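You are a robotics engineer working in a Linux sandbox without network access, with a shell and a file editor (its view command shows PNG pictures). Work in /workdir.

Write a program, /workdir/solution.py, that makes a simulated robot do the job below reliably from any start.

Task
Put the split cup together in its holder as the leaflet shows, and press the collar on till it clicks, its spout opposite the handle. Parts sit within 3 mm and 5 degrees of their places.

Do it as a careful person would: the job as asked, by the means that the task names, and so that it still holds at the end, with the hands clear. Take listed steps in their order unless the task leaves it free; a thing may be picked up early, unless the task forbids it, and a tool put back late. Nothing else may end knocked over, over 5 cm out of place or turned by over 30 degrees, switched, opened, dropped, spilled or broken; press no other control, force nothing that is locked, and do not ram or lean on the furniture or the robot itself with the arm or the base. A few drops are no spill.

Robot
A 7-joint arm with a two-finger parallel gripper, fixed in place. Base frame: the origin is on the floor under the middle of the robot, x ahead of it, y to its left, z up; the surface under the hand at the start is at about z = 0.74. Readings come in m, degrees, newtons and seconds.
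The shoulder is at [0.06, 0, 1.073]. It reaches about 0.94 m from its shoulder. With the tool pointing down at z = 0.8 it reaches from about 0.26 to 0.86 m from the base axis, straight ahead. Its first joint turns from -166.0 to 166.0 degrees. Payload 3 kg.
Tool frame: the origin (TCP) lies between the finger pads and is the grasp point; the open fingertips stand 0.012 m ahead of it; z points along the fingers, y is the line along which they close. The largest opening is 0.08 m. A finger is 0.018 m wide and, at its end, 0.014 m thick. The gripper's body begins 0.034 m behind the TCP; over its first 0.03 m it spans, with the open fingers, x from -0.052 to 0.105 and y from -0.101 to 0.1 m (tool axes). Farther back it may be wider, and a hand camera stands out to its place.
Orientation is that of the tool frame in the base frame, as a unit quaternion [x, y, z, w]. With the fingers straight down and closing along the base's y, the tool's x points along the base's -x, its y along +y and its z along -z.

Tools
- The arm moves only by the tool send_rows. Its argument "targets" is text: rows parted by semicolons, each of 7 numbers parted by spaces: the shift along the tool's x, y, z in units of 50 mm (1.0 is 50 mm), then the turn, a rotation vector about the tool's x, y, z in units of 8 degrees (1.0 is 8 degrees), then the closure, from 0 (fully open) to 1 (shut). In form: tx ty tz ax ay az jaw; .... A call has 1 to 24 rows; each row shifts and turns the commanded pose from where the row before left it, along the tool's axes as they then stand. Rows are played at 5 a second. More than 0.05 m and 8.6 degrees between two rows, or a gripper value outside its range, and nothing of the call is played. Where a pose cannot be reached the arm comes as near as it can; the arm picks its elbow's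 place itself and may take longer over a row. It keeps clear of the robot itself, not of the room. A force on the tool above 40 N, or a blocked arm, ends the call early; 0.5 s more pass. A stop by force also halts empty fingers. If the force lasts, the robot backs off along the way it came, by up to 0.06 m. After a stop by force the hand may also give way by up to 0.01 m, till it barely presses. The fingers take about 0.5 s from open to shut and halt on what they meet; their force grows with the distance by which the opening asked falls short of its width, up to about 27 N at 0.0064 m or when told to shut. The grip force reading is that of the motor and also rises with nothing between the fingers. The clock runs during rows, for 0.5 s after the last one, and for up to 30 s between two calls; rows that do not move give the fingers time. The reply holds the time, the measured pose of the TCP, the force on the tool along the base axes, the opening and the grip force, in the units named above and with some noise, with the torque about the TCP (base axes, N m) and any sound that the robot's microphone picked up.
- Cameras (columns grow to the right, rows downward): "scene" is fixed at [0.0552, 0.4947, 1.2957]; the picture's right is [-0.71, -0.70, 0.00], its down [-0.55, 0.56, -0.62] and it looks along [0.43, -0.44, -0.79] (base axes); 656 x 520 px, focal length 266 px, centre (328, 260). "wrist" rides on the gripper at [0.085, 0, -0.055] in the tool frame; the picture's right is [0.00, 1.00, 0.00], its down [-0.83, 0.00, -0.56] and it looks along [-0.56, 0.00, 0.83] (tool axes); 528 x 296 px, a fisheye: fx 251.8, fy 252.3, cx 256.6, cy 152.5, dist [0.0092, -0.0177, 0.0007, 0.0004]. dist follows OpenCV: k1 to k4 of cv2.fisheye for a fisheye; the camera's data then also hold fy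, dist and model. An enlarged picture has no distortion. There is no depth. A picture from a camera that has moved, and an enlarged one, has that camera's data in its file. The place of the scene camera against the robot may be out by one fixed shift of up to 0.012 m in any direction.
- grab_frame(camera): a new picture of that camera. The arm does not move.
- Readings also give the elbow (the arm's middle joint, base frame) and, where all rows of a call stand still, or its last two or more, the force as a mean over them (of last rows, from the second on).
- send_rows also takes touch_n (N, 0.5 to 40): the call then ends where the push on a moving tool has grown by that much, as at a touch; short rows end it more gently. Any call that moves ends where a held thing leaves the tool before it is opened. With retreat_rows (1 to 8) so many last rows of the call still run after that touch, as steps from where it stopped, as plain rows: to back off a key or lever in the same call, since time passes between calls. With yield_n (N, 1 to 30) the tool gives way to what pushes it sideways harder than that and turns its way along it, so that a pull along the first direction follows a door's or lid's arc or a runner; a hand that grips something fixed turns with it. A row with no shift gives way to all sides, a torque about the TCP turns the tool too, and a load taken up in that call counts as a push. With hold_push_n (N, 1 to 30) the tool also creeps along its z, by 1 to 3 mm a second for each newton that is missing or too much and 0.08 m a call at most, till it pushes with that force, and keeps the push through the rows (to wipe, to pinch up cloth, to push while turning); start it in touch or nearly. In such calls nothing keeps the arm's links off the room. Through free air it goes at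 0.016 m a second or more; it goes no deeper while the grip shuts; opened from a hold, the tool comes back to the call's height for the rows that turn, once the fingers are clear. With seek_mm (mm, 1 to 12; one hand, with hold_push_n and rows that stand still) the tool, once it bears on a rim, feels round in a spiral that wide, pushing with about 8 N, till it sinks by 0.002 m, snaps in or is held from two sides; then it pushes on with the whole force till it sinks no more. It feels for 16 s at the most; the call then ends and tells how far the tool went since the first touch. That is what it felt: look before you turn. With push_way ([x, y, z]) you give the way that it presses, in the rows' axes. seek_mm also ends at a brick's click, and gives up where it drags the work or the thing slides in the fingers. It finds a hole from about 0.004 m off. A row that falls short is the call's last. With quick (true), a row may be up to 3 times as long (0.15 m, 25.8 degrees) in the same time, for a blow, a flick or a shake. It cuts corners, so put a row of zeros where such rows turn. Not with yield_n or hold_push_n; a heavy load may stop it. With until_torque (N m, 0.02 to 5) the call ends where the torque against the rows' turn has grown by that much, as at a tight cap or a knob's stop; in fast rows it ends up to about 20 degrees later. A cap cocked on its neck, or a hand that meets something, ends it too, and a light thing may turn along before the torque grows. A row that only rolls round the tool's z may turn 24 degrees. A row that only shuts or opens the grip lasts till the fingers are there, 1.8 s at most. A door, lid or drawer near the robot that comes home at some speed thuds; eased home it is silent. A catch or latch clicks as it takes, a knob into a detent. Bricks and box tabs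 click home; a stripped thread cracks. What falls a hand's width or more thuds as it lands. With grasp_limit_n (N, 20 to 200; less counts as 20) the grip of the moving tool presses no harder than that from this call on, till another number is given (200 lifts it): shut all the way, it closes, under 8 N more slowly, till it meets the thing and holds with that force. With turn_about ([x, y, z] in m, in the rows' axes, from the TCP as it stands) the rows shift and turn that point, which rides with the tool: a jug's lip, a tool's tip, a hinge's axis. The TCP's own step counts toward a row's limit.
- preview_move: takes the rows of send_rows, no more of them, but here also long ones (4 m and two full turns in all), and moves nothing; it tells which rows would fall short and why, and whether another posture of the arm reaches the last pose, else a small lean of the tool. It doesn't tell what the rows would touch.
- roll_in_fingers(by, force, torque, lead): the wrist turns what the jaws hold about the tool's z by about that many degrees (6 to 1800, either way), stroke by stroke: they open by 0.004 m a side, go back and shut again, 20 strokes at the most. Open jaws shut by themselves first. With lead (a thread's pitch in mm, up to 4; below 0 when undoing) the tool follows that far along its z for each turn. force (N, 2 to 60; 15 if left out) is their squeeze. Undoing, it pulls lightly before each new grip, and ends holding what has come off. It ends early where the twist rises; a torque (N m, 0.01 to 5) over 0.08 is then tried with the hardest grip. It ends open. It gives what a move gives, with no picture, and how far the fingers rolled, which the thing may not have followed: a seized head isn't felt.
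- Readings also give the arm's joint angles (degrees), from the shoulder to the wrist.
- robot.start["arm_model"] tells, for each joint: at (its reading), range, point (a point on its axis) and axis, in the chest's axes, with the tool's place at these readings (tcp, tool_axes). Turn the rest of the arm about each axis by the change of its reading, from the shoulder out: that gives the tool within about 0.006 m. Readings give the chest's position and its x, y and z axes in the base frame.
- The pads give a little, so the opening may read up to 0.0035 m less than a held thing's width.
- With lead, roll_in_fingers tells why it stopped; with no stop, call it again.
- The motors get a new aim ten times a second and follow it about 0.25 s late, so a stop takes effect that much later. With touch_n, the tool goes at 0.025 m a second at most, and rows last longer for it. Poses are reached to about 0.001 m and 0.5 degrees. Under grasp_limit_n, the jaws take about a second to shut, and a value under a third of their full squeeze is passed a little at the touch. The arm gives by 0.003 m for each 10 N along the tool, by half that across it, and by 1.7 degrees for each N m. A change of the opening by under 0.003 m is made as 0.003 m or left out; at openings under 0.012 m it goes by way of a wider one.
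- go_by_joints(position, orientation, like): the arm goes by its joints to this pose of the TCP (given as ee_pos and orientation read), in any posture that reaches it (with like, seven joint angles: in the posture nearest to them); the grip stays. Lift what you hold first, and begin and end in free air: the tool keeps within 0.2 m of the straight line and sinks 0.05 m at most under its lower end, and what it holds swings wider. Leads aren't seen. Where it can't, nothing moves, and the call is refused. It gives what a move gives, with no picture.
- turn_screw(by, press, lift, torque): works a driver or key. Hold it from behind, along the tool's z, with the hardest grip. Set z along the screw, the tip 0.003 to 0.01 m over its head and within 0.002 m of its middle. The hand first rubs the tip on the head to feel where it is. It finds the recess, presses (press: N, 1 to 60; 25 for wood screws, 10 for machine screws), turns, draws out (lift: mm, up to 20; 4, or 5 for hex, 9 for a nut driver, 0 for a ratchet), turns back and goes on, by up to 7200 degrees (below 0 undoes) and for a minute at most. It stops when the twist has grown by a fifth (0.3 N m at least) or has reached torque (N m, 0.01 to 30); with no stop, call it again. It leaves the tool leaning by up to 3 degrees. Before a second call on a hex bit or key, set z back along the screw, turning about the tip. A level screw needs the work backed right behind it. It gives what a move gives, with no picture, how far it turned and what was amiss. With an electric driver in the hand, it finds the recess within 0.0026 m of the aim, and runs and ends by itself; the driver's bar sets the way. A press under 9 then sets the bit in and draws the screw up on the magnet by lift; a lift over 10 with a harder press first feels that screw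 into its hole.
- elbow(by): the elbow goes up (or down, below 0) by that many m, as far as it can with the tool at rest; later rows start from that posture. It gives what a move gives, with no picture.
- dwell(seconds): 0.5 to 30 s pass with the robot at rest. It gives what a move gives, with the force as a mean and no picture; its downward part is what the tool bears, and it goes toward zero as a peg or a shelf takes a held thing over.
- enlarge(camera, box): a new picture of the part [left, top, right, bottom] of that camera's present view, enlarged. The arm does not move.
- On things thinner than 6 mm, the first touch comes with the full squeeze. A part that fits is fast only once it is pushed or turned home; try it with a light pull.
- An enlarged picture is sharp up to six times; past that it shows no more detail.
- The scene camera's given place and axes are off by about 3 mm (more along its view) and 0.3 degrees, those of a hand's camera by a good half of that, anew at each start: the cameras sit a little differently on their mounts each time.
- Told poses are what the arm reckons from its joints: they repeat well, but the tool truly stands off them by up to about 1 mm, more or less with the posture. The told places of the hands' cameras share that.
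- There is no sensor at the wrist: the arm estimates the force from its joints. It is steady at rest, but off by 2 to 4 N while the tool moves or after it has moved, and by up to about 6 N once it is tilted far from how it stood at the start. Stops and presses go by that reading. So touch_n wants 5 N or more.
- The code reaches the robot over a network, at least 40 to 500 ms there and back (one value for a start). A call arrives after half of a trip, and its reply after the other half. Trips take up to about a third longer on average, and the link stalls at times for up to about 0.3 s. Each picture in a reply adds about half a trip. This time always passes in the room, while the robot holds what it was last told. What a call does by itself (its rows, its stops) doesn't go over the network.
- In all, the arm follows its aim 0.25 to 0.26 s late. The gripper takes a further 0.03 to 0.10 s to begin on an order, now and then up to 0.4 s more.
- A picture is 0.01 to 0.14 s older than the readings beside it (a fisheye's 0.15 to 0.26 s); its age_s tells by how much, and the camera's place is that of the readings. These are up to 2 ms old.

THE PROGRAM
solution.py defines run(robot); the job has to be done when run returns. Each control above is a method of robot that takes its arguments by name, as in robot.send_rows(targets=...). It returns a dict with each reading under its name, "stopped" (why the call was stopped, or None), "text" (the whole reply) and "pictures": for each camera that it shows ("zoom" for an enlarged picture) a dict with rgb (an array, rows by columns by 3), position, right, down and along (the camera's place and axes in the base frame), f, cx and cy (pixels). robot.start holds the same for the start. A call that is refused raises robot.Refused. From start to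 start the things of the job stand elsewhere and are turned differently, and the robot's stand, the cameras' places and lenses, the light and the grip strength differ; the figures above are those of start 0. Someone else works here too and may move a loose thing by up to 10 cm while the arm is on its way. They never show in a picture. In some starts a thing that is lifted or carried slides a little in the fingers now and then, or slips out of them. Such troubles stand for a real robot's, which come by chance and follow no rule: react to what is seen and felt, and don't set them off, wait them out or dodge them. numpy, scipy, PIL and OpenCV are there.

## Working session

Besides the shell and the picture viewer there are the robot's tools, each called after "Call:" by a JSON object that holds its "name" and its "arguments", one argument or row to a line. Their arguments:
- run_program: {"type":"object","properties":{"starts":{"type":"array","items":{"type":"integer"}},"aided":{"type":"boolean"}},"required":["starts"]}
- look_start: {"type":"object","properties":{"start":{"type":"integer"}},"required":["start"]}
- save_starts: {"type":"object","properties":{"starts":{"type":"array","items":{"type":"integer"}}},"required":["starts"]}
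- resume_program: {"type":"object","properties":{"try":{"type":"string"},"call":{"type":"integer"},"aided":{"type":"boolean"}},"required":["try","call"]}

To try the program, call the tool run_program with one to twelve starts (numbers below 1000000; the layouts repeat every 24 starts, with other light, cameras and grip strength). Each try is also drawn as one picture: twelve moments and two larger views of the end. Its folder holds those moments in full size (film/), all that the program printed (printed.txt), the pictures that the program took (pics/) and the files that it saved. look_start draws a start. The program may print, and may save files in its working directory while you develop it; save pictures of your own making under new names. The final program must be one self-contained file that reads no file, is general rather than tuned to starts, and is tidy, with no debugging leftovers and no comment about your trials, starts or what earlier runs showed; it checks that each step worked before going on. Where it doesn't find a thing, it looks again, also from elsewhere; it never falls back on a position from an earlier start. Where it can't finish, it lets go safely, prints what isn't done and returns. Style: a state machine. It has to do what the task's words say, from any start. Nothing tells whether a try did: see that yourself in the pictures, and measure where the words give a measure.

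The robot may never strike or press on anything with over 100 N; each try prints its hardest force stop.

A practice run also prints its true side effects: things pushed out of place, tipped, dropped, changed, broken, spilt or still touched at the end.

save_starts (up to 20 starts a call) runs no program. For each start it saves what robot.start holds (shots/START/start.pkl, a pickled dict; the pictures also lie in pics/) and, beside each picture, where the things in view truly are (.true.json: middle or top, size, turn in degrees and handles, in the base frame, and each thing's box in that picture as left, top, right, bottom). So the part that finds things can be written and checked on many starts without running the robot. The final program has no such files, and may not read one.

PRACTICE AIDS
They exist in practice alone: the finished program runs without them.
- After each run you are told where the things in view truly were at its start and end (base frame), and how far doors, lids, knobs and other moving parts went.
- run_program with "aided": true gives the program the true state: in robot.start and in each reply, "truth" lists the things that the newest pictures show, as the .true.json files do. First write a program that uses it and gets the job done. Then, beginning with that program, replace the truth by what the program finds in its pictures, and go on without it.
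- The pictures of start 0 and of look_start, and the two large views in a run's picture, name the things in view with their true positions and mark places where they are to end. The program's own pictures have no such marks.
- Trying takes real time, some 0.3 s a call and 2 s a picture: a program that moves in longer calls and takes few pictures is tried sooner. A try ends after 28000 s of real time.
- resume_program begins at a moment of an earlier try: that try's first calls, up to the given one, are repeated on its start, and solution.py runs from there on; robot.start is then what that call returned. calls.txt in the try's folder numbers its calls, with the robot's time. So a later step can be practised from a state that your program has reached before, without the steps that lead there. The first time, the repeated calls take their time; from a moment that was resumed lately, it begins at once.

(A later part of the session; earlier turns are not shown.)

```bash
cd /workdir && cat src/e_parts.py
```

```text
# ---------------------------------------------------------------- the parts

MISSING, ENTERED, SEATED = "missing", "entered", "seated"
HOVER_Z = RIM_Z + 0.05


@dataclass
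class Grip:
    """A way to hold a part."""
    pose: np.ndarray        # of the tool, in the part's frame
    width: float            # of the part there
    opening: float          # of the fingers around it
    drawback: float = 0.0

    def squeezed(self, hold):
        """A part's pose in the tool once the fingers have centred it and laid its faces flat to their own."""
        faces = hold @ self.pose
        twist = turn(*np.degrees(np.cross(faces[:3, 1], (0, 1, 0))))
        return shifted(turned_about(hold, twist, faces[:3, 3]), np.array([0, -faces[1, 3], 0]))


@dataclass
class Plan:
    """How a part is to be moved: where it is, the grip on it, and where it goes."""
    stand: np.ndarray
    grip: Grip
    goal: np.ndarray

    @property
    def take(self):
        """The tool's pose as it takes the part."""
        return self.stand @ self.grip.pose

    @property
    def put(self):
        """The tool's pose as it lets go."""
        return self.goal @ self.grip.pose

    @property
    def tool(self):
        """The pose for taking the part, leaned where the arm needs that."""
        return within_reach(self.take)

    @property
    def hover(self):
        """From where the part gets a last close look."""
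        return downward((*self.tool[:2, 3], HOVER_Z), yaw_and_tilt(self.tool)[0])


class Part:
    """A part of the cup. Its seat is a pose in the cup's frame."""
    name: str
    colour: tuple
    shape: list
    held_shape: list        # what shows of it in its colour between the fingers
    least_area: float       # of its patch in a picture,
    least_stray_area: float  # and of one that is worth a close look after a slip
    rest: Rest              # as it is laid out
    grips: list             # by which it can be fitted
    seat: np.ndarray
    height: float
    least_overlap: float    # with the fingers, for it to be carried on
    mouth: np.ndarray       # the point of it that enters first
    travel: float           # from entering to its seat
    least_depth: float      # before it may be let go
    play: float             # with which it enters
    grip_spread: tuple      # of its pose: as it is gripped,
    held_spread: tuple      # as it is carried,
    slid_spread: tuple      # and after sliding in the fingers
    lookalikes: list        # turns about its middle that change its look but little
    alike = (0,)            # yaws that leave it the same
    twists = (0,)           # yaws by which it may slide round in the fingers
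    astray = False          # whether it may lie anyhow, after a slip

    def sight(self, view, expected=None):
        """The best sighting of the part as it is laid out, or None; of two alike, the one near where it is expected."""
        def distance(sighting):
            return 0 if expected is None else length((sighting.middle - expected)[:2])

        def merit(sighting):
            return sighting.score - 4 * np.clip(distance(sighting), 0.015, 0.06)

        def best_from(seeds):
            rough = [sighting for seed in seeds for sighting in match(view, self.colour, self.rest, seed)[:3]]
            return [refined([view], self.colour, self.rest, sighting.pose)
                    for sighting in sorted(rough, key=merit)[-6:] if sighting.score > 0.2]

        found = best_from(patches(view, self.colour, self.least_area))
        again = ([max(found, key=merit).middle] if found else []) + ([] if expected is None else [expected])
        found += best_from(map(view.project, again))
        if found and expected is not None:
            best, nearest = max(found, key=merit), min(found, key=distance)
            guesses = self.close_guesses(best.pose) + self.close_guesses(nearest.pose)
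            found = [refined([view], self.colour, rest, guess) for rest, guess in guesses]
        return max(found, key=merit, default=None)

    def close_guesses(self, rough):
        """What a rough pose may turn out to be from close above."""
        return [(self.rest, rough)]

    def fallen_into(self, cup):
        """Poses in which the part tends to come to rest in the cup."""
        return []

    def sight_anyhow(self, views, spot, likely=()):
        """The best sighting of the part near a spot, however it lies; some poses may be more likely than others."""
        anyhow = replace(self.rest, shape=self.shape, spread=(8, 8, 8, 15, 15, 15))

        def merit(sighting):
            return sum(refined([view], self.colour, anyhow, sighting.pose).score for view in views)

        def best_of(guesses):
            return max((refined(views, self.colour, anyhow, guess) for guess in guesses), key=merit)

        likely = sorted(likely, key=lambda one: sum(agreement(view, self.shape, self.colour, one) for view in views))
        found = best_of(tumbled_poses(views, self.shape, self.colour, spot)[:24:3] + likely[-3:])
        middle = pose(middle_of(self.shape))
        found = best_of([found.pose @ middle @ pose(rotation=flip) @ inverse(middle) for flip in self.lookalikes])
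        tidy = refined(views, self.colour, self.rest, self.rest.at(found.middle, bearing(found.pose[:3, 0])))
        return tidy if tidy.score > found.score - 0.05 else found

    def rescues(self, stand, cup, spot):
        """Plans that take the part from where it has fallen to a bare spot or onto the cup, nearer to being fitted."""
        raise NotImplementedError

    def marks(self):
        """Points on the part that the hand has to stay clear of."""
        return np.vstack(self.shape)

    def deepest(self, hold):
        """How far the part is led in while it is held."""
        return self.travel + 2 * MM

    def settled(self, hold, grip):
        """A measured hold, put right where the fingers fix it better than a picture does."""
        return hold

    def overlap(self, hold):
        """How far the fingers reach down the part."""
        return self.height - place(inverse(hold), (0, 0, FINGERTIP))[2]

    def seating(self, view, cup, felt=False):
        """Whether the part is missing, has entered or is seated, by a picture and by whether it was felt to be home."""
        raise NotImplementedError


class Divider(Part):
    """A plate that stands in the slotted block, and slides down one of the cup's five slots."""
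    height, least_overlap = 58 * MM, 8 * MM
    mouth, travel, least_depth, play = np.zeros(3), 58 * MM, 8 * MM, 0.6 * MM
    least_area, least_stray_area, alike = 1.2e-4, 2.4e-4, (0, 180)
    grips = [Grip(downward((0, 0, z * MM), 180), 3 * MM, 12 * MM, (z - 40) / 8) for z in (40, 48)]
    lookalikes = [turn(), turn(y=180)]
    grip_spread, held_spread, slid_spread = (2, 1, .05, 2, .1, 1), (.05, 1, .5, 1, .05, 1), (.05, 1, 5, 1, .05, 1)

    def __init__(self, kind, colour, size, slot):
        self.name, self.colour, self.size, self.shape = f"{kind} divider", colour, size, divider_shape(size)
        self.seat = pose((0, slot * 17 * MM, -58 * MM))
        self.top = box((-size / 2, size / 2), (-1.5, 1.5), (58,))
        self.held_shape = [self.top, box((size / 2,), (-1.5, 1.5), (3, 58))]
        above_block = [box((-size / 2, size / 2), (-1.5, 1.5), (16, 58))]
        self.rest = Rest(above_block, np.eye(3), BLOCK_Z, range(0, 180, 3), (5, 5, 0.1, 1.5, 0.1, 8))

    def close_guesses(self, rough):
        return [(replace(self.rest, shape=shape), spun(rough, yaw) @ pose((x * MM, 0, 0)))
                for shape in (self.shape, self.held_shape) for yaw in self.alike for x in (0, -6, 6)]

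    def fallen_into(self, cup):
        rests = [Rest(self.shape, turn(y=-slope) @ turn(x=90), CUP_FLOOR_Z) for slope in (40, 80)]
        return [rest.at(cup[:3, 3] + aside * MM * heading(yaw), yaw)
                for rest, aside, yaw in itertools.product(rests, (0, 6, 14), range(0, 360, 10))]

    def edge_grips(self):
        """Grips across the plate's height: square to one face, or aslant at an end."""
        face = pose(middle_of(self.shape), turn(x=-90))
        spots = [(x, 0, 10.5) for x in (0, -20, 20)] + [(end * (self.size / 2 - 3), end * 40, 6) for end in (1, -1)]
        for (x, swing, back), yaw in itertools.product(spots, (0, 180)):
            tool = face @ pose((x * MM, 0, 0), turn(y=swing)) @ downward(back * MM * UP, yaw)
            yield Grip(tool, 58 * MM, 70 * MM, abs(x) / 40 + abs(swing) / 20)

    def face_grips(self):
        """Grips on the plate's faces, all round its border."""
        half = self.size / 2
        borders = ((0, 29, half), (90, half, 29), (180, 29, half), (270, half, 29))
        for (side, reach, span), along, lean in itertools.product(borders, (-1, 0, 1), (-30, 0, 30)):
            tip = pose(np.array([along * (span - 12), 0, reach - 13]) * MM, turn(y=lean))
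            tool = pose(middle_of(self.shape), turn(y=side)) @ tip @ downward(FINGERTIP * UP, 0)
            yield Grip(tool, 3 * MM, 13 * MM, 1 + abs(along) / 4)

    def rescues(self, stand, cup, spot):
        """Taken by its edges it goes flat onto the cup, jutting out; taken by its faces it is tipped onto the table."""
        for face in (spun(stand, yaw) for yaw in self.alike):
            for grip, side in itertools.product(self.edge_grips(), (45, -45)):
                flat = pose((17 * heading(side) + 1.5 * UP) * MM, turn(z=side + 90) @ turn(x=90))
                yield Plan(face, grip, cup @ flat)
            for grip in self.face_grips():
                tipped = turn(x=25) @ FINGERS_DOWN @ grip.pose[:3, :3].T
                yield Plan(face, grip, Rest(self.shape, tipped, TABLE_Z).at(spot, azimuth(spot)))

    def marks(self):
        half = self.size / 2
        return np.array([(x, 0, z) for x in np.linspace(-half, half, 11) for z in np.linspace(0, 58, 7)]) * MM

    def deepest(self, hold):
        return self.height - self.overlap(hold) - 2 * MM

    def settled(self, hold, grip):
        return grip.squeezed(hold)

    def seating(self, view, cup, felt=False):
        millimetre, inside = view.scale(cup[:3, 3]) * MM, view.draw(CUP_BODY, cup)[0]
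        frames = [shifted(cup @ self.seat, rise * MM * UP) for rise in range(0, 50, 2)]
        tops = [view.draw([self.top], frame)[0] for frame in frames]
        bodies = [grown(view.draw(self.shape, frame)[0], round(1.5 * millimetre)) for frame in frames]
        bands = [inside * (grown(top, round(5 * millimetre)) > body) for top, body in zip(tops, bodies)]
        in_slot = [view.share(self.colour, top) > 0.25 and view.share(self.colour, band) < 0.12
                   for top, band in zip(tops, bands)]
        may_jut = max(view.share(self.colour, top > bodies[0]) for top in tops[2:]) > 0.15
        if in_slot[0] and (felt or not may_jut):
            return SEATED
        return ENTERED if any(in_slot) and not felt else MISSING


class Handle(Part):
    """Its key slides down the slot on the outside of the cup."""
    name, colour, least_area, least_stray_area = "handle", PURPLE, 3e-4, 1.2e-4
    shape = held_shape = HANDLE_SHAPE
    rest = Rest(shape, np.eye(3), TABLE_Z)
    lookalikes = [turn(), turn(z=180)]
    seat = pose((77.15 * MM, 0, -41.5 * MM))
    height, least_overlap = 32 * MM, 7 * MM
    mouth, travel, least_depth, play = np.array([-21.25 * MM, 0, 0]), 33 * MM, 8 * MM, 0.3 * MM
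    grips = [Grip(downward((1 * MM, 0, z * MM), yaw), 13.6 * MM, 32 * MM, (z - 20) / 10 + (180 - yaw) / 500)
             for z in (20, 28, 36) for yaw in (180, 0)]
    grip_spread, held_spread, slid_spread = (2, .5, .05, 1, .1, 1), (.1, .3, .2, .3, .1, .3), (.5, .5, 5, 1, 1, 1)

    def rescues(self, stand, cup, spot):
        """It is taken across any of its sides and set down on its feet, else on its side, else as it lay."""
        sides = [((0, 0, 22), turn(z=90), 45.5), ((14, 0, 22), turn(), 13.6), ((0, 0, 26), turn(), 13.6),
                 ((17.5, 0, 16), turn(x=90), 31.7), ((-17, 0, 16), turn(x=90), 32)]
        swings = np.arange(0, 360, 22.5)
        aims = [(turn(x=roll + by), abs(roll) / 18) for roll in (0, 90, -90) for by in (0, 12, -12)]
        aims += [(turn(y=25), 1), (turn(y=-25), 1), (stand[:3, :3], 10)]
        for (point, across, width), swing, yaw, back in itertools.product(sides, swings, (0, 180), (0, 7)):
            tool = pose(np.array(point) * MM, across @ turn(y=swing)) @ downward(back * MM * UP, yaw)
            for rotation, drawback in aims if tilt_of(stand @ tool) < 50 else []:
                tilt = tilt_of(pose(rotation=rotation) @ tool)
                grip = Grip(tool, width * MM, (width + 16) * MM, drawback + tilt / 40 + back / 14)
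                for way in range(0, 360, 30) if tilt < 58 else []:
                    yield Plan(stand, grip, Rest(self.shape, rotation, TABLE_Z).at(spot, way))

    def seating(self, view, cup, felt=False):
        guesses = [shifted(cup @ self.seat, rise * MM * UP) for rise in (0, 10, 20)]
        support = best_fit(view, self.shape[2:], self.colour, guesses, (.5, 2, 5, 1, 1, 2))[1]
        return MISSING if support < 0.5 else SEATED if felt else ENTERED


class Collar(Part):
    """It goes over the rim with its tab over the handle's slot, which puts its spout opposite the handle."""
    name, colour, least_area, least_stray_area = "collar", PURPLE, 1e-3, 2e-3
    shape = held_shape = COLLAR_SHAPE
    rest = Rest(shape, np.eye(3), TABLE_Z)
    lookalikes = [turn(z=yaw) @ turn(x=flip) for yaw in range(0, 360, 20) for flip in (0, 180)]
    twists = (0, -3, 3, -6, 6, -9, 9)
    seat = pose((0, 0, -7.5 * MM))
    height, least_overlap = 23.7 * MM, 7.5 * MM
    mouth, travel, least_depth, play = np.zeros(3), 7.5 * MM, 4 * MM, 0.4 * MM
    grips = [Grip(downward((55.25 * heading(angle) + 24.7 * UP) * MM, angle + side), 3 * MM, 16 * MM)
             for angle in range(-140, 141, 10) for side in (90, -90)]
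    grip_spread, held_spread, slid_spread = (2, 2, .5, 2, 2, 2), (1, 1, 1, 1.5, 1.5, 1.5), (2, 2, 5, 3, 3, 2)

    def rescues(self, stand, cup, spot):
        return [Plan(stand, grip, self.rest.at(spot, bearing(stand[:3, 0]))) for grip in self.grips]

    def seating(self, view, cup, felt=False):
        seat = cup @ self.seat
        found, support = fit([view], self.shape, self.colour, seat, (1, 1, 2, 2, 2, 3))
        miss = change_between(seat, found)
        in_place = support > 0.6 and length(miss[:3]) < 3 and length(miss[3:]) < 4
        return MISSING if not in_place else SEATED if felt else ENTERED


def parts_in_order():
    """The parts in the order of the leaflet."""
    return [Divider("long", RED, 99, 0), Divider("medium", TEAL, 92, 1), Divider("medium", TEAL, 92, -1),
            Divider("short", YELLOW, 69, 2), Divider("short", YELLOW, 69, -2), Handle(), Collar()]
```

```bash
cd /workdir && cat src/f_job.py
```

```text
# ---------------------------------------------------------------- choosing and measuring a hold

CARRY_GAP = 35 * MM
TOUCH_N = 10
LEAST_SUPPORT = 0.45
GRIP_ERRORS = [np.array([x, 0, 0]) * MM for x in (-7, -3, 3, 7)]
SLIDES = [np.array([0, 0, z]) * MM for z in (2, 8, 14, 20, 26)]


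def hand_boxes(opening):
    """Boxes around the fingers, their links, the gripper's body and the camera, by two corners in the tool's frame."""
    gap = opening / 2 / MM
    return np.array([((-10, -gap - 15, -99), (10, gap + 15, 12)), ((-10, -gap - 32, -99), (10, gap + 32, -12)),
                     ((-52, -101, -99), (35, 101, -34)), ((35, -25, -99), (105, 25, -34))]) * MM


def clearance(tool, opening, points):
    """How far the hand stays from points; below 0 it meets them."""
    local = place(inverse(tool), points)
    return min(np.maximum(low - local, local - high).max(1).min() for low, high in hand_boxes(opening))


def above_table(tool, opening):
    """How far the hand's lowest corner stays above the table."""
    return tool[2, 3] + (hand_boxes(opening) * tool[2, :3]).min(1).sum(1).min() - TABLE_Z


def strain(tool):
    """What speaks against a pose of the tool for the arm's sake."""
    return awkwardness(tool) / 5 + max(0.01 - spare_reach(tool), 0) * 100 - spare_reach(tool)


class Surroundings:
    """What lies around a stray part: points on known things, and views of the table, the first from high above."""

    def __init__(self, obstacles, views, stray, cup):
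        self.obstacles, self.views, self.middle, self.cup = obstacles, views, stray.middle, cup[:3, 3]
        self.free = np.maximum(views[0].likeness(BARE_WOOD), grown(views[0].draw(stray.rest.shape, stray.pose)[0], 3))

    def clutter(self, points):
        """How much of the table under some points isn't bare, the stray part aside."""
        pixels = self.views[0].project(points * (1, 1, 0) + TABLE_Z * UP)
        return 1 - (sample(self.free, pixels) * self.views[0].shows(pixels)).mean()

    def crowding(self, tool, opening):
        """How much of the fingers' place no view shows as free air, with bare table behind it."""
        gap = opening / 2 / MM
        points = place(tool, np.vstack(both_sides(box((-8, 8), (gap + 2, gap + 13), (-8, 0, 8)))))
        sights = [(view, view.project(points)) for view in self.views]
        seen = [sample(view.likeness(BARE_WOOD), pixels) * view.shows(pixels) for view, pixels in sights]
        return 1 - np.max(seen, 0).mean()

    def room(self, plan):
        """How far the hand stays from known things and from the table, at both ends of a plan."""
        tools, opening = (plan.take, shifted(plan.put, 3 * MM * UP)), plan.grip.opening
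        return min(min(clearance(tool, opening, self.obstacles), above_table(tool, opening)) for tool in tools)

    def hindrance(self, spot):
        """What speaks against a spot of the table for taking a part up there."""
        around = spot + [far * heading(way) for far in (0.02, 0.045, 0.06, 0.075) for way in range(0, 360, 15)]
        tall = self.obstacles[self.obstacles[:, 2] > BLOCK_Z + 0.015]
        too_far = max(0.03 - spare_reach(downward(spot, 0)), 0)
        too_near = max(0.4 - length((spot - SHOULDER)[:2]), 0)
        too_tight = max(0.115 - np.hypot(*(tall - spot).T[:2]).min(), 0)
        return self.clutter(around) + 30 * too_far + 5 * too_near + 10 * too_tight

    def bare_spot(self):
        """A spot near the cup where a part can be set down and taken anew."""
        spots = [self.cup + far * heading(way) - 0.05 * UP for far in (0.18, 0.23) for way in range(0, 360, 10)]
        return min(spots, key=self.hindrance)

    def way_out(self, face, tight_spots):
        """For drawing a part, given by points on it, onto bare table: the shut hand's pose on it, and the shift."""
        def way_cost(by):
            end, swept = self.middle + by, face + np.linspace(0, by, 12)[:, None]
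            tightness = sum(max(0.1 - length(end - spot), 0) for spot in tight_spots)
            return self.hindrance(end) + 20 * tightness + length(by) * (0.5 + 50 * self.clutter(swept))

        def tool_cost(tool):
            way = [shifted(tool, shift * share) for share in (0, 0.25, 0.5, 1)]
            return (max(strain(step) + 400 * max(0.01 - clearance(step, 0, self.obstacles), 0) for step in way)
                    + 40 * length(tool[:3, 3] - self.middle) + 60 * tool[2, 3] + tilt_of(tool) / 20)

        shifts = [far * heading(way) for way in range(0, 360, 10) for far in np.arange(0.04, 0.2, 0.02)]
        shift = min(shifts, key=way_cost)
        tools = [advanced(downward(tip, yaw) @ pose(rotation=turn(y=lean)), -FINGERTIP)
                 for tip in (self.middle + face[::4]) / 2 for yaw in range(0, 360, 20) for lean in (0, 12)]
        return min(tools, key=tool_cost), shift


# ---------------------------------------------------------------- the job

class Job:
    """The state machine. Each state is a method that does one step, checks it and returns the next state."""
    MOST_VISITS = 16
    LOOKOUTS = [(0, 0), (0, 0.17), (0, -0.17), (-0.15, 0), (0, 0.33), (0, -0.33)]
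    # Azimuth, distance from the shoulder's axis, height and yaw: off the mast, over the shoulder and to the front.
    WAY_ROUND_MAST = [(130, 0.53, 1.1, 20), (150, 0.5, 1.2, 90), (170, 0.42, 1.28, 130), (175, 0.25, 1.32, 140),
                      (175, 0.08, 1.32, 130), (60, 0.15, 1.32, 80), (70, 0.45, 1.1, 70)]
    NUDGES = [(0, 0), (0, 0), (1, 0), (-1, 0), (0, 1), (0, -1), (2, 1), (-2, -1), (2, -1), (-2, 1), (0, 2), (0, -2)]

    def __init__(self, robot):
        self.arm = Arm(robot)
        self.todo, self.done = parts_in_order(), []
        self.hints = self.places_to_look(robot.start)
        self.cup = self.around = self.sighting = self.plan = self.hold = None
        self.turn_to_next()

    def turn_to_next(self):
        """Forgets what concerned the last part."""
        self.home = False       # whether the part has been felt or heard to reach its seat
        self.visits, self.failed_grips, self.false_sightings, self.tight_spots = Counter(), [], [], []

    @property
    def part(self):
        return self.todo[0]

    @property
    def elusive(self):
        """Whether the handle or the collar has escaped the usual grips so often that it had better be moved first."""
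        return len(self.failed_grips) > 2 and not isinstance(self.part, Divider)

    def run(self):
        state = self.get_ready
        while state:
            self.visits[state] += 1
            try:
                state = state() if self.visits[state] <= self.MOST_VISITS else self.give_up()
            except (Mishap, self.arm.robot.Refused):
                state = self.recover

    # -------- the cup

    @staticmethod
    def places_to_look(start):
        """Where the first pictures show the cup, then places all round the robot's front."""
        spots = [spot_cup(View(picture, white_of(picture))) for picture in start["pictures"].values()]
        ahead = azimuth(np.array(start["ee_pos"]))
        arc = [SHOULDER + 0.62 * heading(np.clip(ahead + by, -105, 105)) for by in (0, 35, -35, 70, -70)]
        return [spot for spot in spots if spot is not None] + arc

    def overlook(self, spot, beyond=0.0, left=0.0):
        """Takes the camera high above a spot of the table, or a little off it."""
        spot = spot + beyond * heading(azimuth(spot)) + left * heading(azimuth(spot) + 90)
        self.arm.travel(at_height(downward(spot - 0.14 * heading(azimuth(spot)), azimuth(spot)), TABLE_Z + 0.28))
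        if abs(self.arm.joints[2]) > 75:
            self.arm.unwind()

    def view_cup(self, yaw, back=0.0):
        """A close picture of the cup and of the place of its handle, looking along a yaw."""
        middle = self.cup[:3, 3]
        self.arm.travel(downward(middle + 0.085 * UP - 0.02 * heading(azimuth(middle)) - back * heading(yaw), yaw))
        solids = [*CUP_BODY, place(Handle.seat, np.vstack(HANDLE_SHAPE))] if back else CUP_BODY
        return self.arm.look(solids, self.cup, 0.022)

    def get_ready(self):
        """Frees the arm if it begins behind the mast of its stand."""
        def station(side, distance, z, yaw):
            return at_height(downward(SHOULDER + distance * heading(side), yaw), z)

        if abs(azimuth(self.arm.tool[:3, 3])) < 90 or self.arm.can_go(station(40, 0.45, 1.05, 40)):
            return self.survey
        for waypoint in self.WAY_ROUND_MAST:
            with suppress(Mishap):
                self.arm.go(station(*waypoint))
        return self.get_ready

    def survey(self):
        """Looks for the cup from above the next likely place."""
        if not self.hints:
            return self.give_up
        self.overlook(self.hints.pop(0))
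        self.arm.unwind()
        spot = spot_cup(self.arm.look())
        if spot is not None:
            self.overlook(spot)
            self.arm.white = white_of(self.arm.picture())
            spot = spot_cup(self.arm.look())
        if spot is None:
            return self.survey
        self.cup = pose(spot)
        return self.gauge

    def gauge(self):
        """Measures the rim from three sides, which gives the cup's place and the camera's in the hand."""
        arm, views, turns, rims = self.arm, [], [], []
        for by in (0, -90, 90):
            views.append(self.view_cup(azimuth(self.cup[:3, 3]) + by))
            rim, support = fit_rim(views[-1], fit_rim(views[-1], self.cup, 14, 3)[0], 4, 3)
            if support < 0.6:
                return self.survey
            self.cup = at_height(pose(rim[:3, 3]), RIM_Z)
            turns.append(arm.tool[:3, :3])
            rims.append(rim[:3, 3] - RIM_Z * UP)
        unknowns = np.vstack([np.c_[np.eye(3)[:, :2], -rotation] for rotation in turns])
        x, y, *offset = np.linalg.lstsq(unknowns, np.concatenate(rims), rcond=None)[0]
        if length(unknowns @ [x, y, *offset] - np.concatenate(rims)) > 3 * MM:
            return self.survey
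        arm.mount = arm.mount + offset
        for view, rotation in zip(views, turns):
            view.origin = view.origin + rotation @ offset
        self.cup = pose((x, y, RIM_Z), turn(z=spot_slot(views, (x, y, RIM_Z))))
        return self.inspect

    def remeasure_cup(self, view):
        """The cup has a little play in its holder. Keeps what is known of it where it doesn't show well."""
        rim, support = fit_rim(view, self.cup, 2, 0.3)
        if support > 0.7:
            self.cup = pose((*rim[:2, 3], RIM_Z), self.cup[:3, :3])

    def view_slot(self):
        """A close picture from the side of the handle's slot, on which the cup's yaw is measured anew as well."""
        view = self.view_cup(bearing(-self.cup[:3, 0]), back=0.025)
        if self.hold is not None:
            view = view.without(self.part.shape, self.arm.tool @ self.hold)
        if Collar().seating(view, self.cup) == MISSING:
            self.remeasure_cup(view)
            bare = Handle().seating(view, self.cup) == MISSING
            slot = view if bare else view.without(HANDLE_SHAPE, self.cup @ Handle.seat)
            turned, support = fit_slot(slot, self.cup, 5)
            self.cup = turned if support > 0.65 else self.cup
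        return view

    def inspect(self):
        """Looks into the cup and turns to the first part that isn't in its seat."""
        view = self.view_slot()
        while self.todo:
            seating = self.part.seating(view, self.cup, self.home)
            if seating == MISSING:
                self.home = False
                return self.find
            if seating == ENTERED:
                if isinstance(self.part, Collar):
                    return self.press
                return self.search if self.visits[self.push_home] % 3 == 2 else self.push_home
            self.done.append(self.todo.pop(0))
            self.turn_to_next()
        return self.finish

    # -------- taking a part

    def apart(self, view):
        """A view without the one other part that has the colour of the handle or of the collar."""
        if isinstance(self.part, Collar):
            return view.without(HANDLE_SHAPE, self.cup @ Handle.seat)
        collar = Collar().sight(view) if isinstance(self.part, Handle) else None
        return view.without(COLLAR_SHAPE, collar.pose) if collar and collar.score > 0.6 else view

    def sight_part(self, view, expected=None):
        return self.part.sight(self.apart(view).without(CUP_BODY, self.cup), expected)

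    def find(self):
        """Looks for the part from high above, from one place after another."""
        if self.part.astray or self.elusive:
            return self.search
        for beyond, left in self.LOOKOUTS:
            self.overlook(self.cup[:3, 3], beyond, left)
            view = self.arm.look()
            for false in self.false_sightings[:-1]:
                view = view.without(false.rest.shape, false.pose)
            self.sighting = self.sight_part(view)
            if self.sighting and self.sighting.score > 0.4:
                return self.approach
        self.false_sightings = []
        return self.search

    def obstacles(self):
        """Points on what stands in the hand's way: the cup, its holder and the parts fitted so far."""
        side = np.linspace(-68, 68, 15)
        holder = [(x, y, -50) for x in side for y in side if np.hypot(x, y) > 53]
        fitted = [place(part.seat, part.marks()) for part in self.done]
        return place(self.cup, np.vstack([*CUP_RIM, *SLOT_BLOCK, np.array(holder) * MM, *fitted]))

    def drawbacks(self, plan):
        """What speaks against a plan, want of room aside."""
        take, put = plan.take, plan.put
        failures = sum(length(change_between(take, tool)) < 6 for tool in self.failed_grips)
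        way = length(change_between(take, self.arm.tool))
        return strain(take) + strain(put) + plan.grip.drawback + 2 * failures + way / 300

    def best_plan(self, stand, grips):
        """The plan for fitting the part that the arm reaches, at both its ends, with the most room for the hand."""
        part, obstacles = self.part, self.obstacles()

        def cost(plan):
            return self.drawbacks(plan) + 400 * max(0.012 - clearance(plan.tool, plan.grip.opening, obstacles), 0)

        plans = [Plan(spun(stand, yaw), grip, self.cup @ part.seat) for grip in grips for yaw in part.alike]
        return min(plans, key=cost)

    def approach(self):
        """Hovers over the part and looks closely, till it is where the hand expects it."""
        arm, part, last = self.arm, self.part, self.sighting
        self.plan = first = self.best_plan(last.upright, part.grips)
        arm.opening = first.grip.opening
        arm.travel(first.hover)
        self.sighting = self.sight_part(arm.look(part.shape, last.pose, 0.025), last.middle)
        if not self.sighting or self.sighting.score < 0.55:
            part.astray = len(self.false_sightings) == 2
            self.false_sightings.append(last)
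            self.failed_grips.append(first.take)
< truncated lines 304-362 >
...  return support

    def measure_slide(self):
        return self.measure_hold(self.part.held_spread, self.part.slid_spread, SLIDES) > LEAST_SUPPORT

    def carry_height(self):
        """The tool's height at which the held part is clear of the cup and of the other parts."""
        lowest = place(self.arm.tool @ self.hold, np.vstack(self.part.shape))[:, 2].min()
        return self.arm.tool[2, 3] + RIM_Z + CARRY_GAP - lowest

    def lift(self):
        """Lifts the part, and checks that it has come along and hasn't slid too far."""
        self.arm.go(advanced(self.arm.aim, -0.025), step=0.008)
        self.arm.rise(self.carry_height())
        self.measure_slide()
        if not self.holding():
            return self.recover
        return self.align if self.part.overlap(self.hold) > self.part.least_overlap else self.put_back

    def put_down(self, where):
        """Lowers the held part till it rests at a pose, and lets go."""
        tool = within_reach(where @ inverse(self.hold), where[:3, 3])
        self.arm.rise(self.carry_height())
        self.arm.go(at_height(tool, max(self.carry_height(), tool[2, 3] + 0.03)))
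        self.arm.go(shifted(tool, 0.03 * UP), step=0.01, touch=TOUCH_N)
        self.arm.go(shifted(tool, -1 * MM * UP), step=0.004, touch=TOUCH_N, pressing=True)
        self.let_go()

    def put_back(self):
        """Sets a part that is badly held down where it stood, to take it anew."""
        self.put_down(self.plan.stand)
        return self.find

    # -------- a part that has gone astray

    def at_cup(self, point):
        """Whether a point lies in or over the cup."""
        return length((point - self.cup[:3, 3])[:2]) < 53 * MM

    def stray_spots(self, view):
        """Where the part's colour shows, other than on parts that stand as they should; in the cup first."""
        part, view, middle = self.part, self.apart(view), self.cup[:3, 3]
        for other in self.done:
            view = view.without(other.shape, self.cup @ other.seat) if other.name == part.name else view
        in_cup = view.share(part.colour, view.draw(CUP_BODY, self.cup)[0] * ~view.hidden) > 0.03
        view = view.without(CUP_BODY, self.cup)
        tidy = part.sight(view) if isinstance(part, Divider) else None
        if tidy and tidy.score > 0.75:
            view = view.without(part.shape, tidy.pose)
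        spots = [view.on_level(pixel, BLOCK_Z) for pixel in patches(view, part.colour, part.least_stray_area, 0.15)]
        return [middle - 0.01 * UP] * in_cup + sorted(spots, key=lambda spot: length(spot - middle))

    def study(self, spot):
        """Close views of a spot from three sides, without the cup where it stands in the way."""
        views, frame, middle = [], [box((-65, 65), (-65, 65), (-20, 30))], self.cup[:3, 3]
        for yaw in azimuth(spot) + np.array([-90, 0, 100]):
            self.arm.travel(downward((*(spot - 0.02 * heading(yaw))[:2], RIM_Z + 0.1), yaw))
            view = self.apart(self.arm.look(frame, pose(spot)))
            behind_cup = (spot - middle)[:2] @ (view.origin - middle)[:2] < 0
            views.append(view.without(CUP_BODY, self.cup) if behind_cup else view)
        return views

    def loose_parts(self, overview):
        """Points on the parts that wait for their turn."""
        overview = overview.without(CUP_BODY, self.cup)
        views, points = {self.part.colour: overview.without(self.part.shape, self.sighting.pose)}, []
        for other in reversed(self.todo[1:]):
            view = views.get(other.colour, overview)
            found = other.sight(view)
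            if found and found.score > 0.45:
                points.append(place(found.upright, other.marks()))
                views[other.colour] = view.without(other.shape, found.pose)
        return points

    def search(self):
        """Looks for a part that doesn't stand as it was laid out."""
        self.visits[self.push_home], studied = 0, []
        for beyond, left in self.LOOKOUTS[:4]:
            self.overlook(self.cup[:3, 3], beyond, left)
            overview = self.arm.look()
            for spot in self.stray_spots(overview):
                if length(spot - self.cup[:3, 3]) > 0.4 or any(length(spot - other) < 0.035 for other in studied):
                    continue
                studied.append(spot)
                views = self.study(spot)
                likely = self.part.fallen_into(self.cup) if self.at_cup(spot) else []
                self.sighting = self.part.sight_anyhow(views, spot, likely)
                if self.sighting.score < 0.55:
                    continue
                self.part.astray = self.sighting.rest is not self.part.rest or self.elusive
                if self.part.astray:
                    obstacles = np.vstack([self.obstacles(), *self.loose_parts(overview)])
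                    self.around = Surroundings(obstacles, [overview, *views], self.sighting, self.cup)
                    return self.size_up
                if not isinstance(self.part, Divider):
                    return self.approach
        self.part.astray, self.failed_grips = False, []
        return self.find

    def size_up(self):
        """Chooses how to get at a stray part."""
        part, around = self.part, self.around

        def cost(plan):
            return (self.drawbacks(plan) + tilt_of(plan.take) / 20 + 10 * around.crowding(plan.take, plan.grip.opening)
                    + 1500 * max(-2 * MM - around.room(plan), 0))

        def reachable(plan):
            take, put = plan.tool, within_reach(plan.put)
            way = [self.arm.aim, take, at_height(take, HOVER_Z), at_height(put, HOVER_Z), put]
            legs = [path_between(start, end, 1) for start, end in zip(way, way[1:])]
            return self.arm.can_go(*(step for leg in legs for step in reversed(leg[::-10])))

        plans = part.rescues(self.sighting.pose, self.cup, around.bare_spot())
        plans = sorted((plan for plan in plans if tilt_of(plan.take) < 70), key=cost)
        if not plans:
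            return self.search
        self.plan = next(filter(reachable, plans[:20]), plans[0])
        by_its_faces = self.plan.grip.width < 0.01
        hemmed_in = around.room(self.plan) < -3.5 * MM or len(self.failed_grips) > (2 if by_its_faces else 0)
        if self.at_cup(self.sighting.middle) or not hemmed_in:
            return self.salvage
        standing = sum(isinstance(other, Divider) and not other.astray for other in self.todo)
        if standing and self.sighting.middle[2] < BLOCK_Z + 0.01:
            # It can only be got at once the dividers that still stand in the block are out of the hand's way.
            self.todo.insert(standing, self.todo.pop(0))
            self.turn_to_next()
            return self.find
        return self.drag

    def drag(self):
        """Presses on a part that lies propped or hemmed in, and draws it out onto bare table."""
        arm, face = self.arm, place(self.sighting.pose, self.part.marks())
        tool, shift = self.around.way_out(face, self.tight_spots)
        self.tight_spots.append(self.sighting.middle)
        arm.opening = 0
        arm.travel(at_height(tool, RIM_Z + 0.08))
        arm.go(at_height(tool, face[:, 2].max() + 0.02))
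        arm.go(at_height(tool, TABLE_Z + FINGERTIP), step=0.005, touch=7, pressing=True)
        arm.draw_along(shift, push=7)
        arm.rise(HOVER_Z)
        self.failed_grips = []
        return self.search

    def salvage(self):
        """Grips a stray part as it lies, with the fingertips just off what it lies on."""
        arm, tool = self.arm, self.plan.tool
        arm.opening = self.plan.grip.opening
        arm.travel(at_height(advanced(tool, -0.04), RIM_Z + 0.1))
        if arm.go(advanced(tool, -0.04), step=0.01, touch=TOUCH_N):
            return self.back_off
        if arm.go(advanced(tool, 4 * MM), step=0.004, touch=7, pressing=True):
            arm.go(advanced(arm.aim, -0.5 * MM))
        if (tool[:3, 3] - arm.tool[:3, 3]) @ tool[:3, 2] > 4.5 * MM or not self.close_on_part():
            return self.back_off
        arm.go(advanced(arm.aim, -0.03), step=0.006)
        return self.set_down

    def set_down(self):
        """Lays a stray part where the plan has it go."""
        self.put_down(self.plan.goal)
        self.failed_grips = []
        flat_on_cup = self.plan.goal[2, 3] > RIM_Z - 0.01 and self.plan.grip.width > 0.05
        return self.scoop if flat_on_cup else self.search

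    def scoop(self):
        """Takes the divider by the edge that juts out over the cup, stands it on the rim and grips it squarely."""
        arm, part, flat = self.arm, self.part, self.plan.goal
        raised = shifted(flat @ pose(rotation=turn(x=-52)), 6 * MM * UP)
        self.plan = self.best_plan(raised, [replace(part.grips[1], opening=40 * MM)])
        edge = part.height * UP
        under = shifted(self.plan.tool, place(flat, edge) - place(raised, edge) + 16 * MM * raised[:3, 1])
        arm.opening = self.plan.grip.opening
        arm.rise(RIM_Z + 0.07)
        arm.go(advanced(under, -0.07))
        if arm.go(under, step=0.004, touch=TOUCH_N):
            return self.back_off
        arm.set_opening(30 * MM)
        self.hold, arm.opening = inverse(self.plan.grip.pose), 0
        with suppress(Mishap):
            arm.go(self.plan.tool, step=0.003, pressing=True)
        return self.stand_up if self.holding() else self.back_off

    def stand_up(self):
        """Stands the divider on the cup's rim and grips it anew, so that it sits squarely in the fingers."""
        arm, raised = self.arm, self.plan.stand
        outward = heading(bearing(raised[:3, 2]))
        upright = pose(self.cup[:3, 3] + 43 * MM * outward, turn(z=bearing(raised[:3, 0])))
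        arm.go(shifted(upright @ self.plan.grip.pose, 0.025 * UP), step=0.006)
        arm.lift_elbow()
        arm.go(shifted(arm.aim, -0.04 * UP), step=0.003, touch=6, pressing=True)
        self.plan = Plan(upright, self.part.grips[0], self.plan.goal)
        arm.set_opening(self.plan.grip.opening)
        arm.go(self.plan.tool, step=0.004, touch=TOUCH_N)
        return self.pinch

    # -------- fitting it

    def entry(self):
        """The tool's pose at which the held part just enters, the point that does, and how far to go on."""
        part, jams = self.part, self.visits[self.insert] - 1
        nudge = np.array(self.NUDGES[jams % len(self.NUDGES)] if jams > 0 else (0, 0)) * 0.7 * MM
        entry = self.cup @ shifted(part.seat, np.r_[nudge, part.travel])
        upright, mouth, depth = entry @ inverse(self.hold), place(entry, part.mouth), part.deepest(self.hold)
        if spare_reach(advanced(upright, depth)) < 0.004:
            depth = min(depth, part.least_depth + 5 * MM)
        return within_reach(upright, mouth, depth), mouth, depth

    def align(self):
        """Carries the part over its seat and measures both once more."""
        arm, part = self.arm, self.part
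        arm.rise(self.carry_height())
        if self.visits[self.insert] % 3 == 2:
            self.view_slot()
        above = self.entry()[0]
        arm.go(advanced(above, -CARRY_GAP - (RIM_Z - (above @ self.hold)[2, 3])))
        if not (self.measure_slide() and self.holding()):
            return self.put_back if self.holding() else self.recover
        self.remeasure_cup(arm.look(CUP_RIM, self.cup).without(part.shape, arm.tool @ self.hold))
        return self.insert

    def insert(self):
        """Leads the part in, and lets go only once it has sunk far enough to stay."""
        arm, part = self.arm, self.part
        tool, mouth, depth = self.entry()
        arm.go(advanced(tool, -CARRY_GAP))
        for attempt in range(5):
            if attempt:
                arm.go(advanced(tool, -6 * MM))
            if arm.go(advanced(tool, -2.5 * MM), step=0.004, touch=TOUCH_N):
                break
            miss = (place(arm.tool @ self.hold, part.mouth) - mouth) @ tool[:3, :2]
            if length(miss) < part.play:
                break
        arm.go(advanced(tool, depth), step=0.003, touch=TOUCH_N, pressing=True)
        sunk = (place(arm.tool @ self.hold, part.mouth) - mouth) @ tool[:3, 2]
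        if sunk < part.least_depth:
            arm.go(advanced(tool, -0.02), step=0.01)
            return self.align
        self.home = isinstance(part, Handle) and sunk > part.travel - 1.5 * MM
        self.let_go()
        return self.inspect

    def push_home(self):
        """Pushes a part that stands proud down with shut fingers."""
        arm, seat = self.arm, self.cup @ self.part.seat
        top = place(seat, self.part.height * UP)
        tool = within_reach(downward(top + FINGERTIP * UP, bearing(-seat[:3, 0])), top)
        arm.opening = 0
        arm.travel(shifted(tool, 0.065 * UP))
        arm.go(shifted(tool, -8 * MM * UP), step=0.004, touch=12, pressing=True)
        self.home = arm.tool[2, 3] < tool[2, 3] + 2 * MM
        arm.rise(RIM_Z + 0.08)
        return self.inspect

    def press(self):
        """Presses on the collar's ledge, with one finger on either side, a little harder each time till it clicks."""
        arm, ledge = self.arm, place(self.cup @ Collar.seat, 11.5 * MM * UP)
        yaw = azimuth(ledge) + 45 * ((self.visits[self.press] - 1) % 4)
        tool = within_reach(downward(ledge + FINGERTIP * UP, yaw), ledge)
        arm.opening = 71 * MM
        arm.travel(shifted(tool, 0.05 * UP))
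        arm.go(shifted(tool, 0.02 * UP))
        arm.go(shifted(tool, -8 * MM * UP), step=0.003, touch=6, pressing=True)
        for stroke in (7, 2, 2, 2, 2):
            if "snap" not in arm.heard:
                arm.go(shifted(arm.aim, -stroke * MM * UP), step=0.002, pressing=True)
        self.home = "snap" in arm.heard
        arm.rise(RIM_Z + 0.08)
        return self.inspect

    # -------- ends and mishaps

    def recover(self):
        """After a blocked move or a slip: backs off, and finds out how things stand."""
        self.arm.rise(RIM_Z + 0.08)
        if self.hold is not None and self.holding():
            if np.allclose(self.plan.goal, self.cup @ self.part.seat, atol=0.02):
                return self.align
            self.failed_grips.append(self.plan.take)
            return self.put_back
        self.hold = None
        return self.survey if self.cup is None else self.inspect

    def finish(self):
        """Takes the hand clear of the finished cup."""
        self.arm.rise(RIM_Z + 0.15)
        print("Done: the dividers and the handle are in their seats, and the collar has clicked.")

    def give_up(self):
        """Sets down what is held, takes the hand clear and tells what is left."""
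        with suppress(Mishap, self.arm.robot.Refused):
            if self.hold is not None:
                self.put_back()
        with suppress(Mishap, self.arm.robot.Refused):
            self.arm.rise(RIM_Z + 0.15)
        print("Not done:", ", ".join(part.name for part in self.todo))


def run(robot):
    Job(robot).run()
```

```bash
cd /workdir && sed -n 296,366p src/f_job.py
```

```text
        self.plan = first = self.best_plan(last.upright, part.grips)
        arm.opening = first.grip.opening
        arm.travel(first.hover)
        self.sighting = self.sight_part(arm.look(part.shape, last.pose, 0.025), last.middle)
        if not self.sighting or self.sighting.score < 0.55:
            part.astray = len(self.false_sightings) == 2
            self.false_sightings.append(last)
            self.failed_grips.append(first.take)
            return self.find
        self.plan = self.best_plan(self.sighting.upright, part.grips)
        miss = change_between(first.hover, self.plan.hover)
        return self.approach if length(miss[:3]) > 12 or length(miss[3:]) > 12 else self.grasp

    def holding(self):
        """Whether the fingers stand as far apart as the part is wide."""
        return -3 * MM < self.arm.width - self.plan.grip.width < 1.3 * MM and self.arm.width > 0.8 * MM

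    def let_go(self):
        """Opens the fingers and draws them back."""
        self.hold = None
        self.arm.set_opening(self.plan.grip.opening)
        self.arm.go(advanced(self.arm.aim, -0.03))
        self.arm.rise(HOVER_Z)

    def grasp(self):
        """Lowers the open fingers around the part, unless they touch something on the way."""
        arm, tool = self.arm, self.plan.tool
        arm.opening = self.plan.grip.opening
        arm.go(advanced(tool, min(tool[2, 3] - HOVER_Z + 0.01, -0.03)))
        arm.go(tool, step=0.005, touch=TOUCH_N)
        return self.pinch if arm.tool[2, 3] < tool[2, 3] + 2.5 * MM else self.back_off

    def close_on_part(self):
        """Shuts the fingers. Tells whether they hold the part."""
        self.hold = self.plan.grip.squeezed(inverse(self.arm.tool) @ self.plan.stand)
        self.arm.set_opening(0)
        return self.holding()

    def pinch(self):
        """Shuts the fingers, and makes sure that they hold the part as planned."""
        part = self.part
        if not self.close_on_part() or self.measure_hold(part.grip_spread, part.grip_spread, GRIP_ERRORS) < 0.25:
            return self.back_off
        self.hold = self.plan.grip.squeezed(self.hold)
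        part.astray = True
        return self.lift

    def back_off(self):
        """Leaves a grip that didn't work, so that another is tried."""
        self.failed_grips.append(self.plan.take)
        self.let_go()
        return self.find

    def measure_hold(self, spread, wider_spread, shifts):
        """Measures the part in the fingers, where it may be off by one of the shifts. Tells how well it showed."""
        arm, part = self.arm, self.part
        corners = np.vstack(part.shape)
        view = arm.look([corners, corners - 0.025 * UP], arm.tool @ self.hold, 0.006)
        twisted = [arm.tool @ spun(self.hold, yaw) for yaw in part.twists]
        found, support = best_fit(view, part.held_shape, part.colour, twisted, spread, 2.5)
        slid = [arm.tool @ shifted(self.hold, shift) for shift in shifts]
        elsewhere = best_fit(view, part.held_shape, part.colour, slid, wider_spread)
        if elsewhere[1] > support + 0.08:
            found, support = elsewhere
        if support > LEAST_SUPPORT:
            self.hold = part.settled(inverse(arm.tool) @ found, self.plan.grip)
        return support

    def measure_slide(self):
        return self.measure_hold(self.part.held_spread, self.part.slid_spread, SLIDES) > LEAST_SUPPORT
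```

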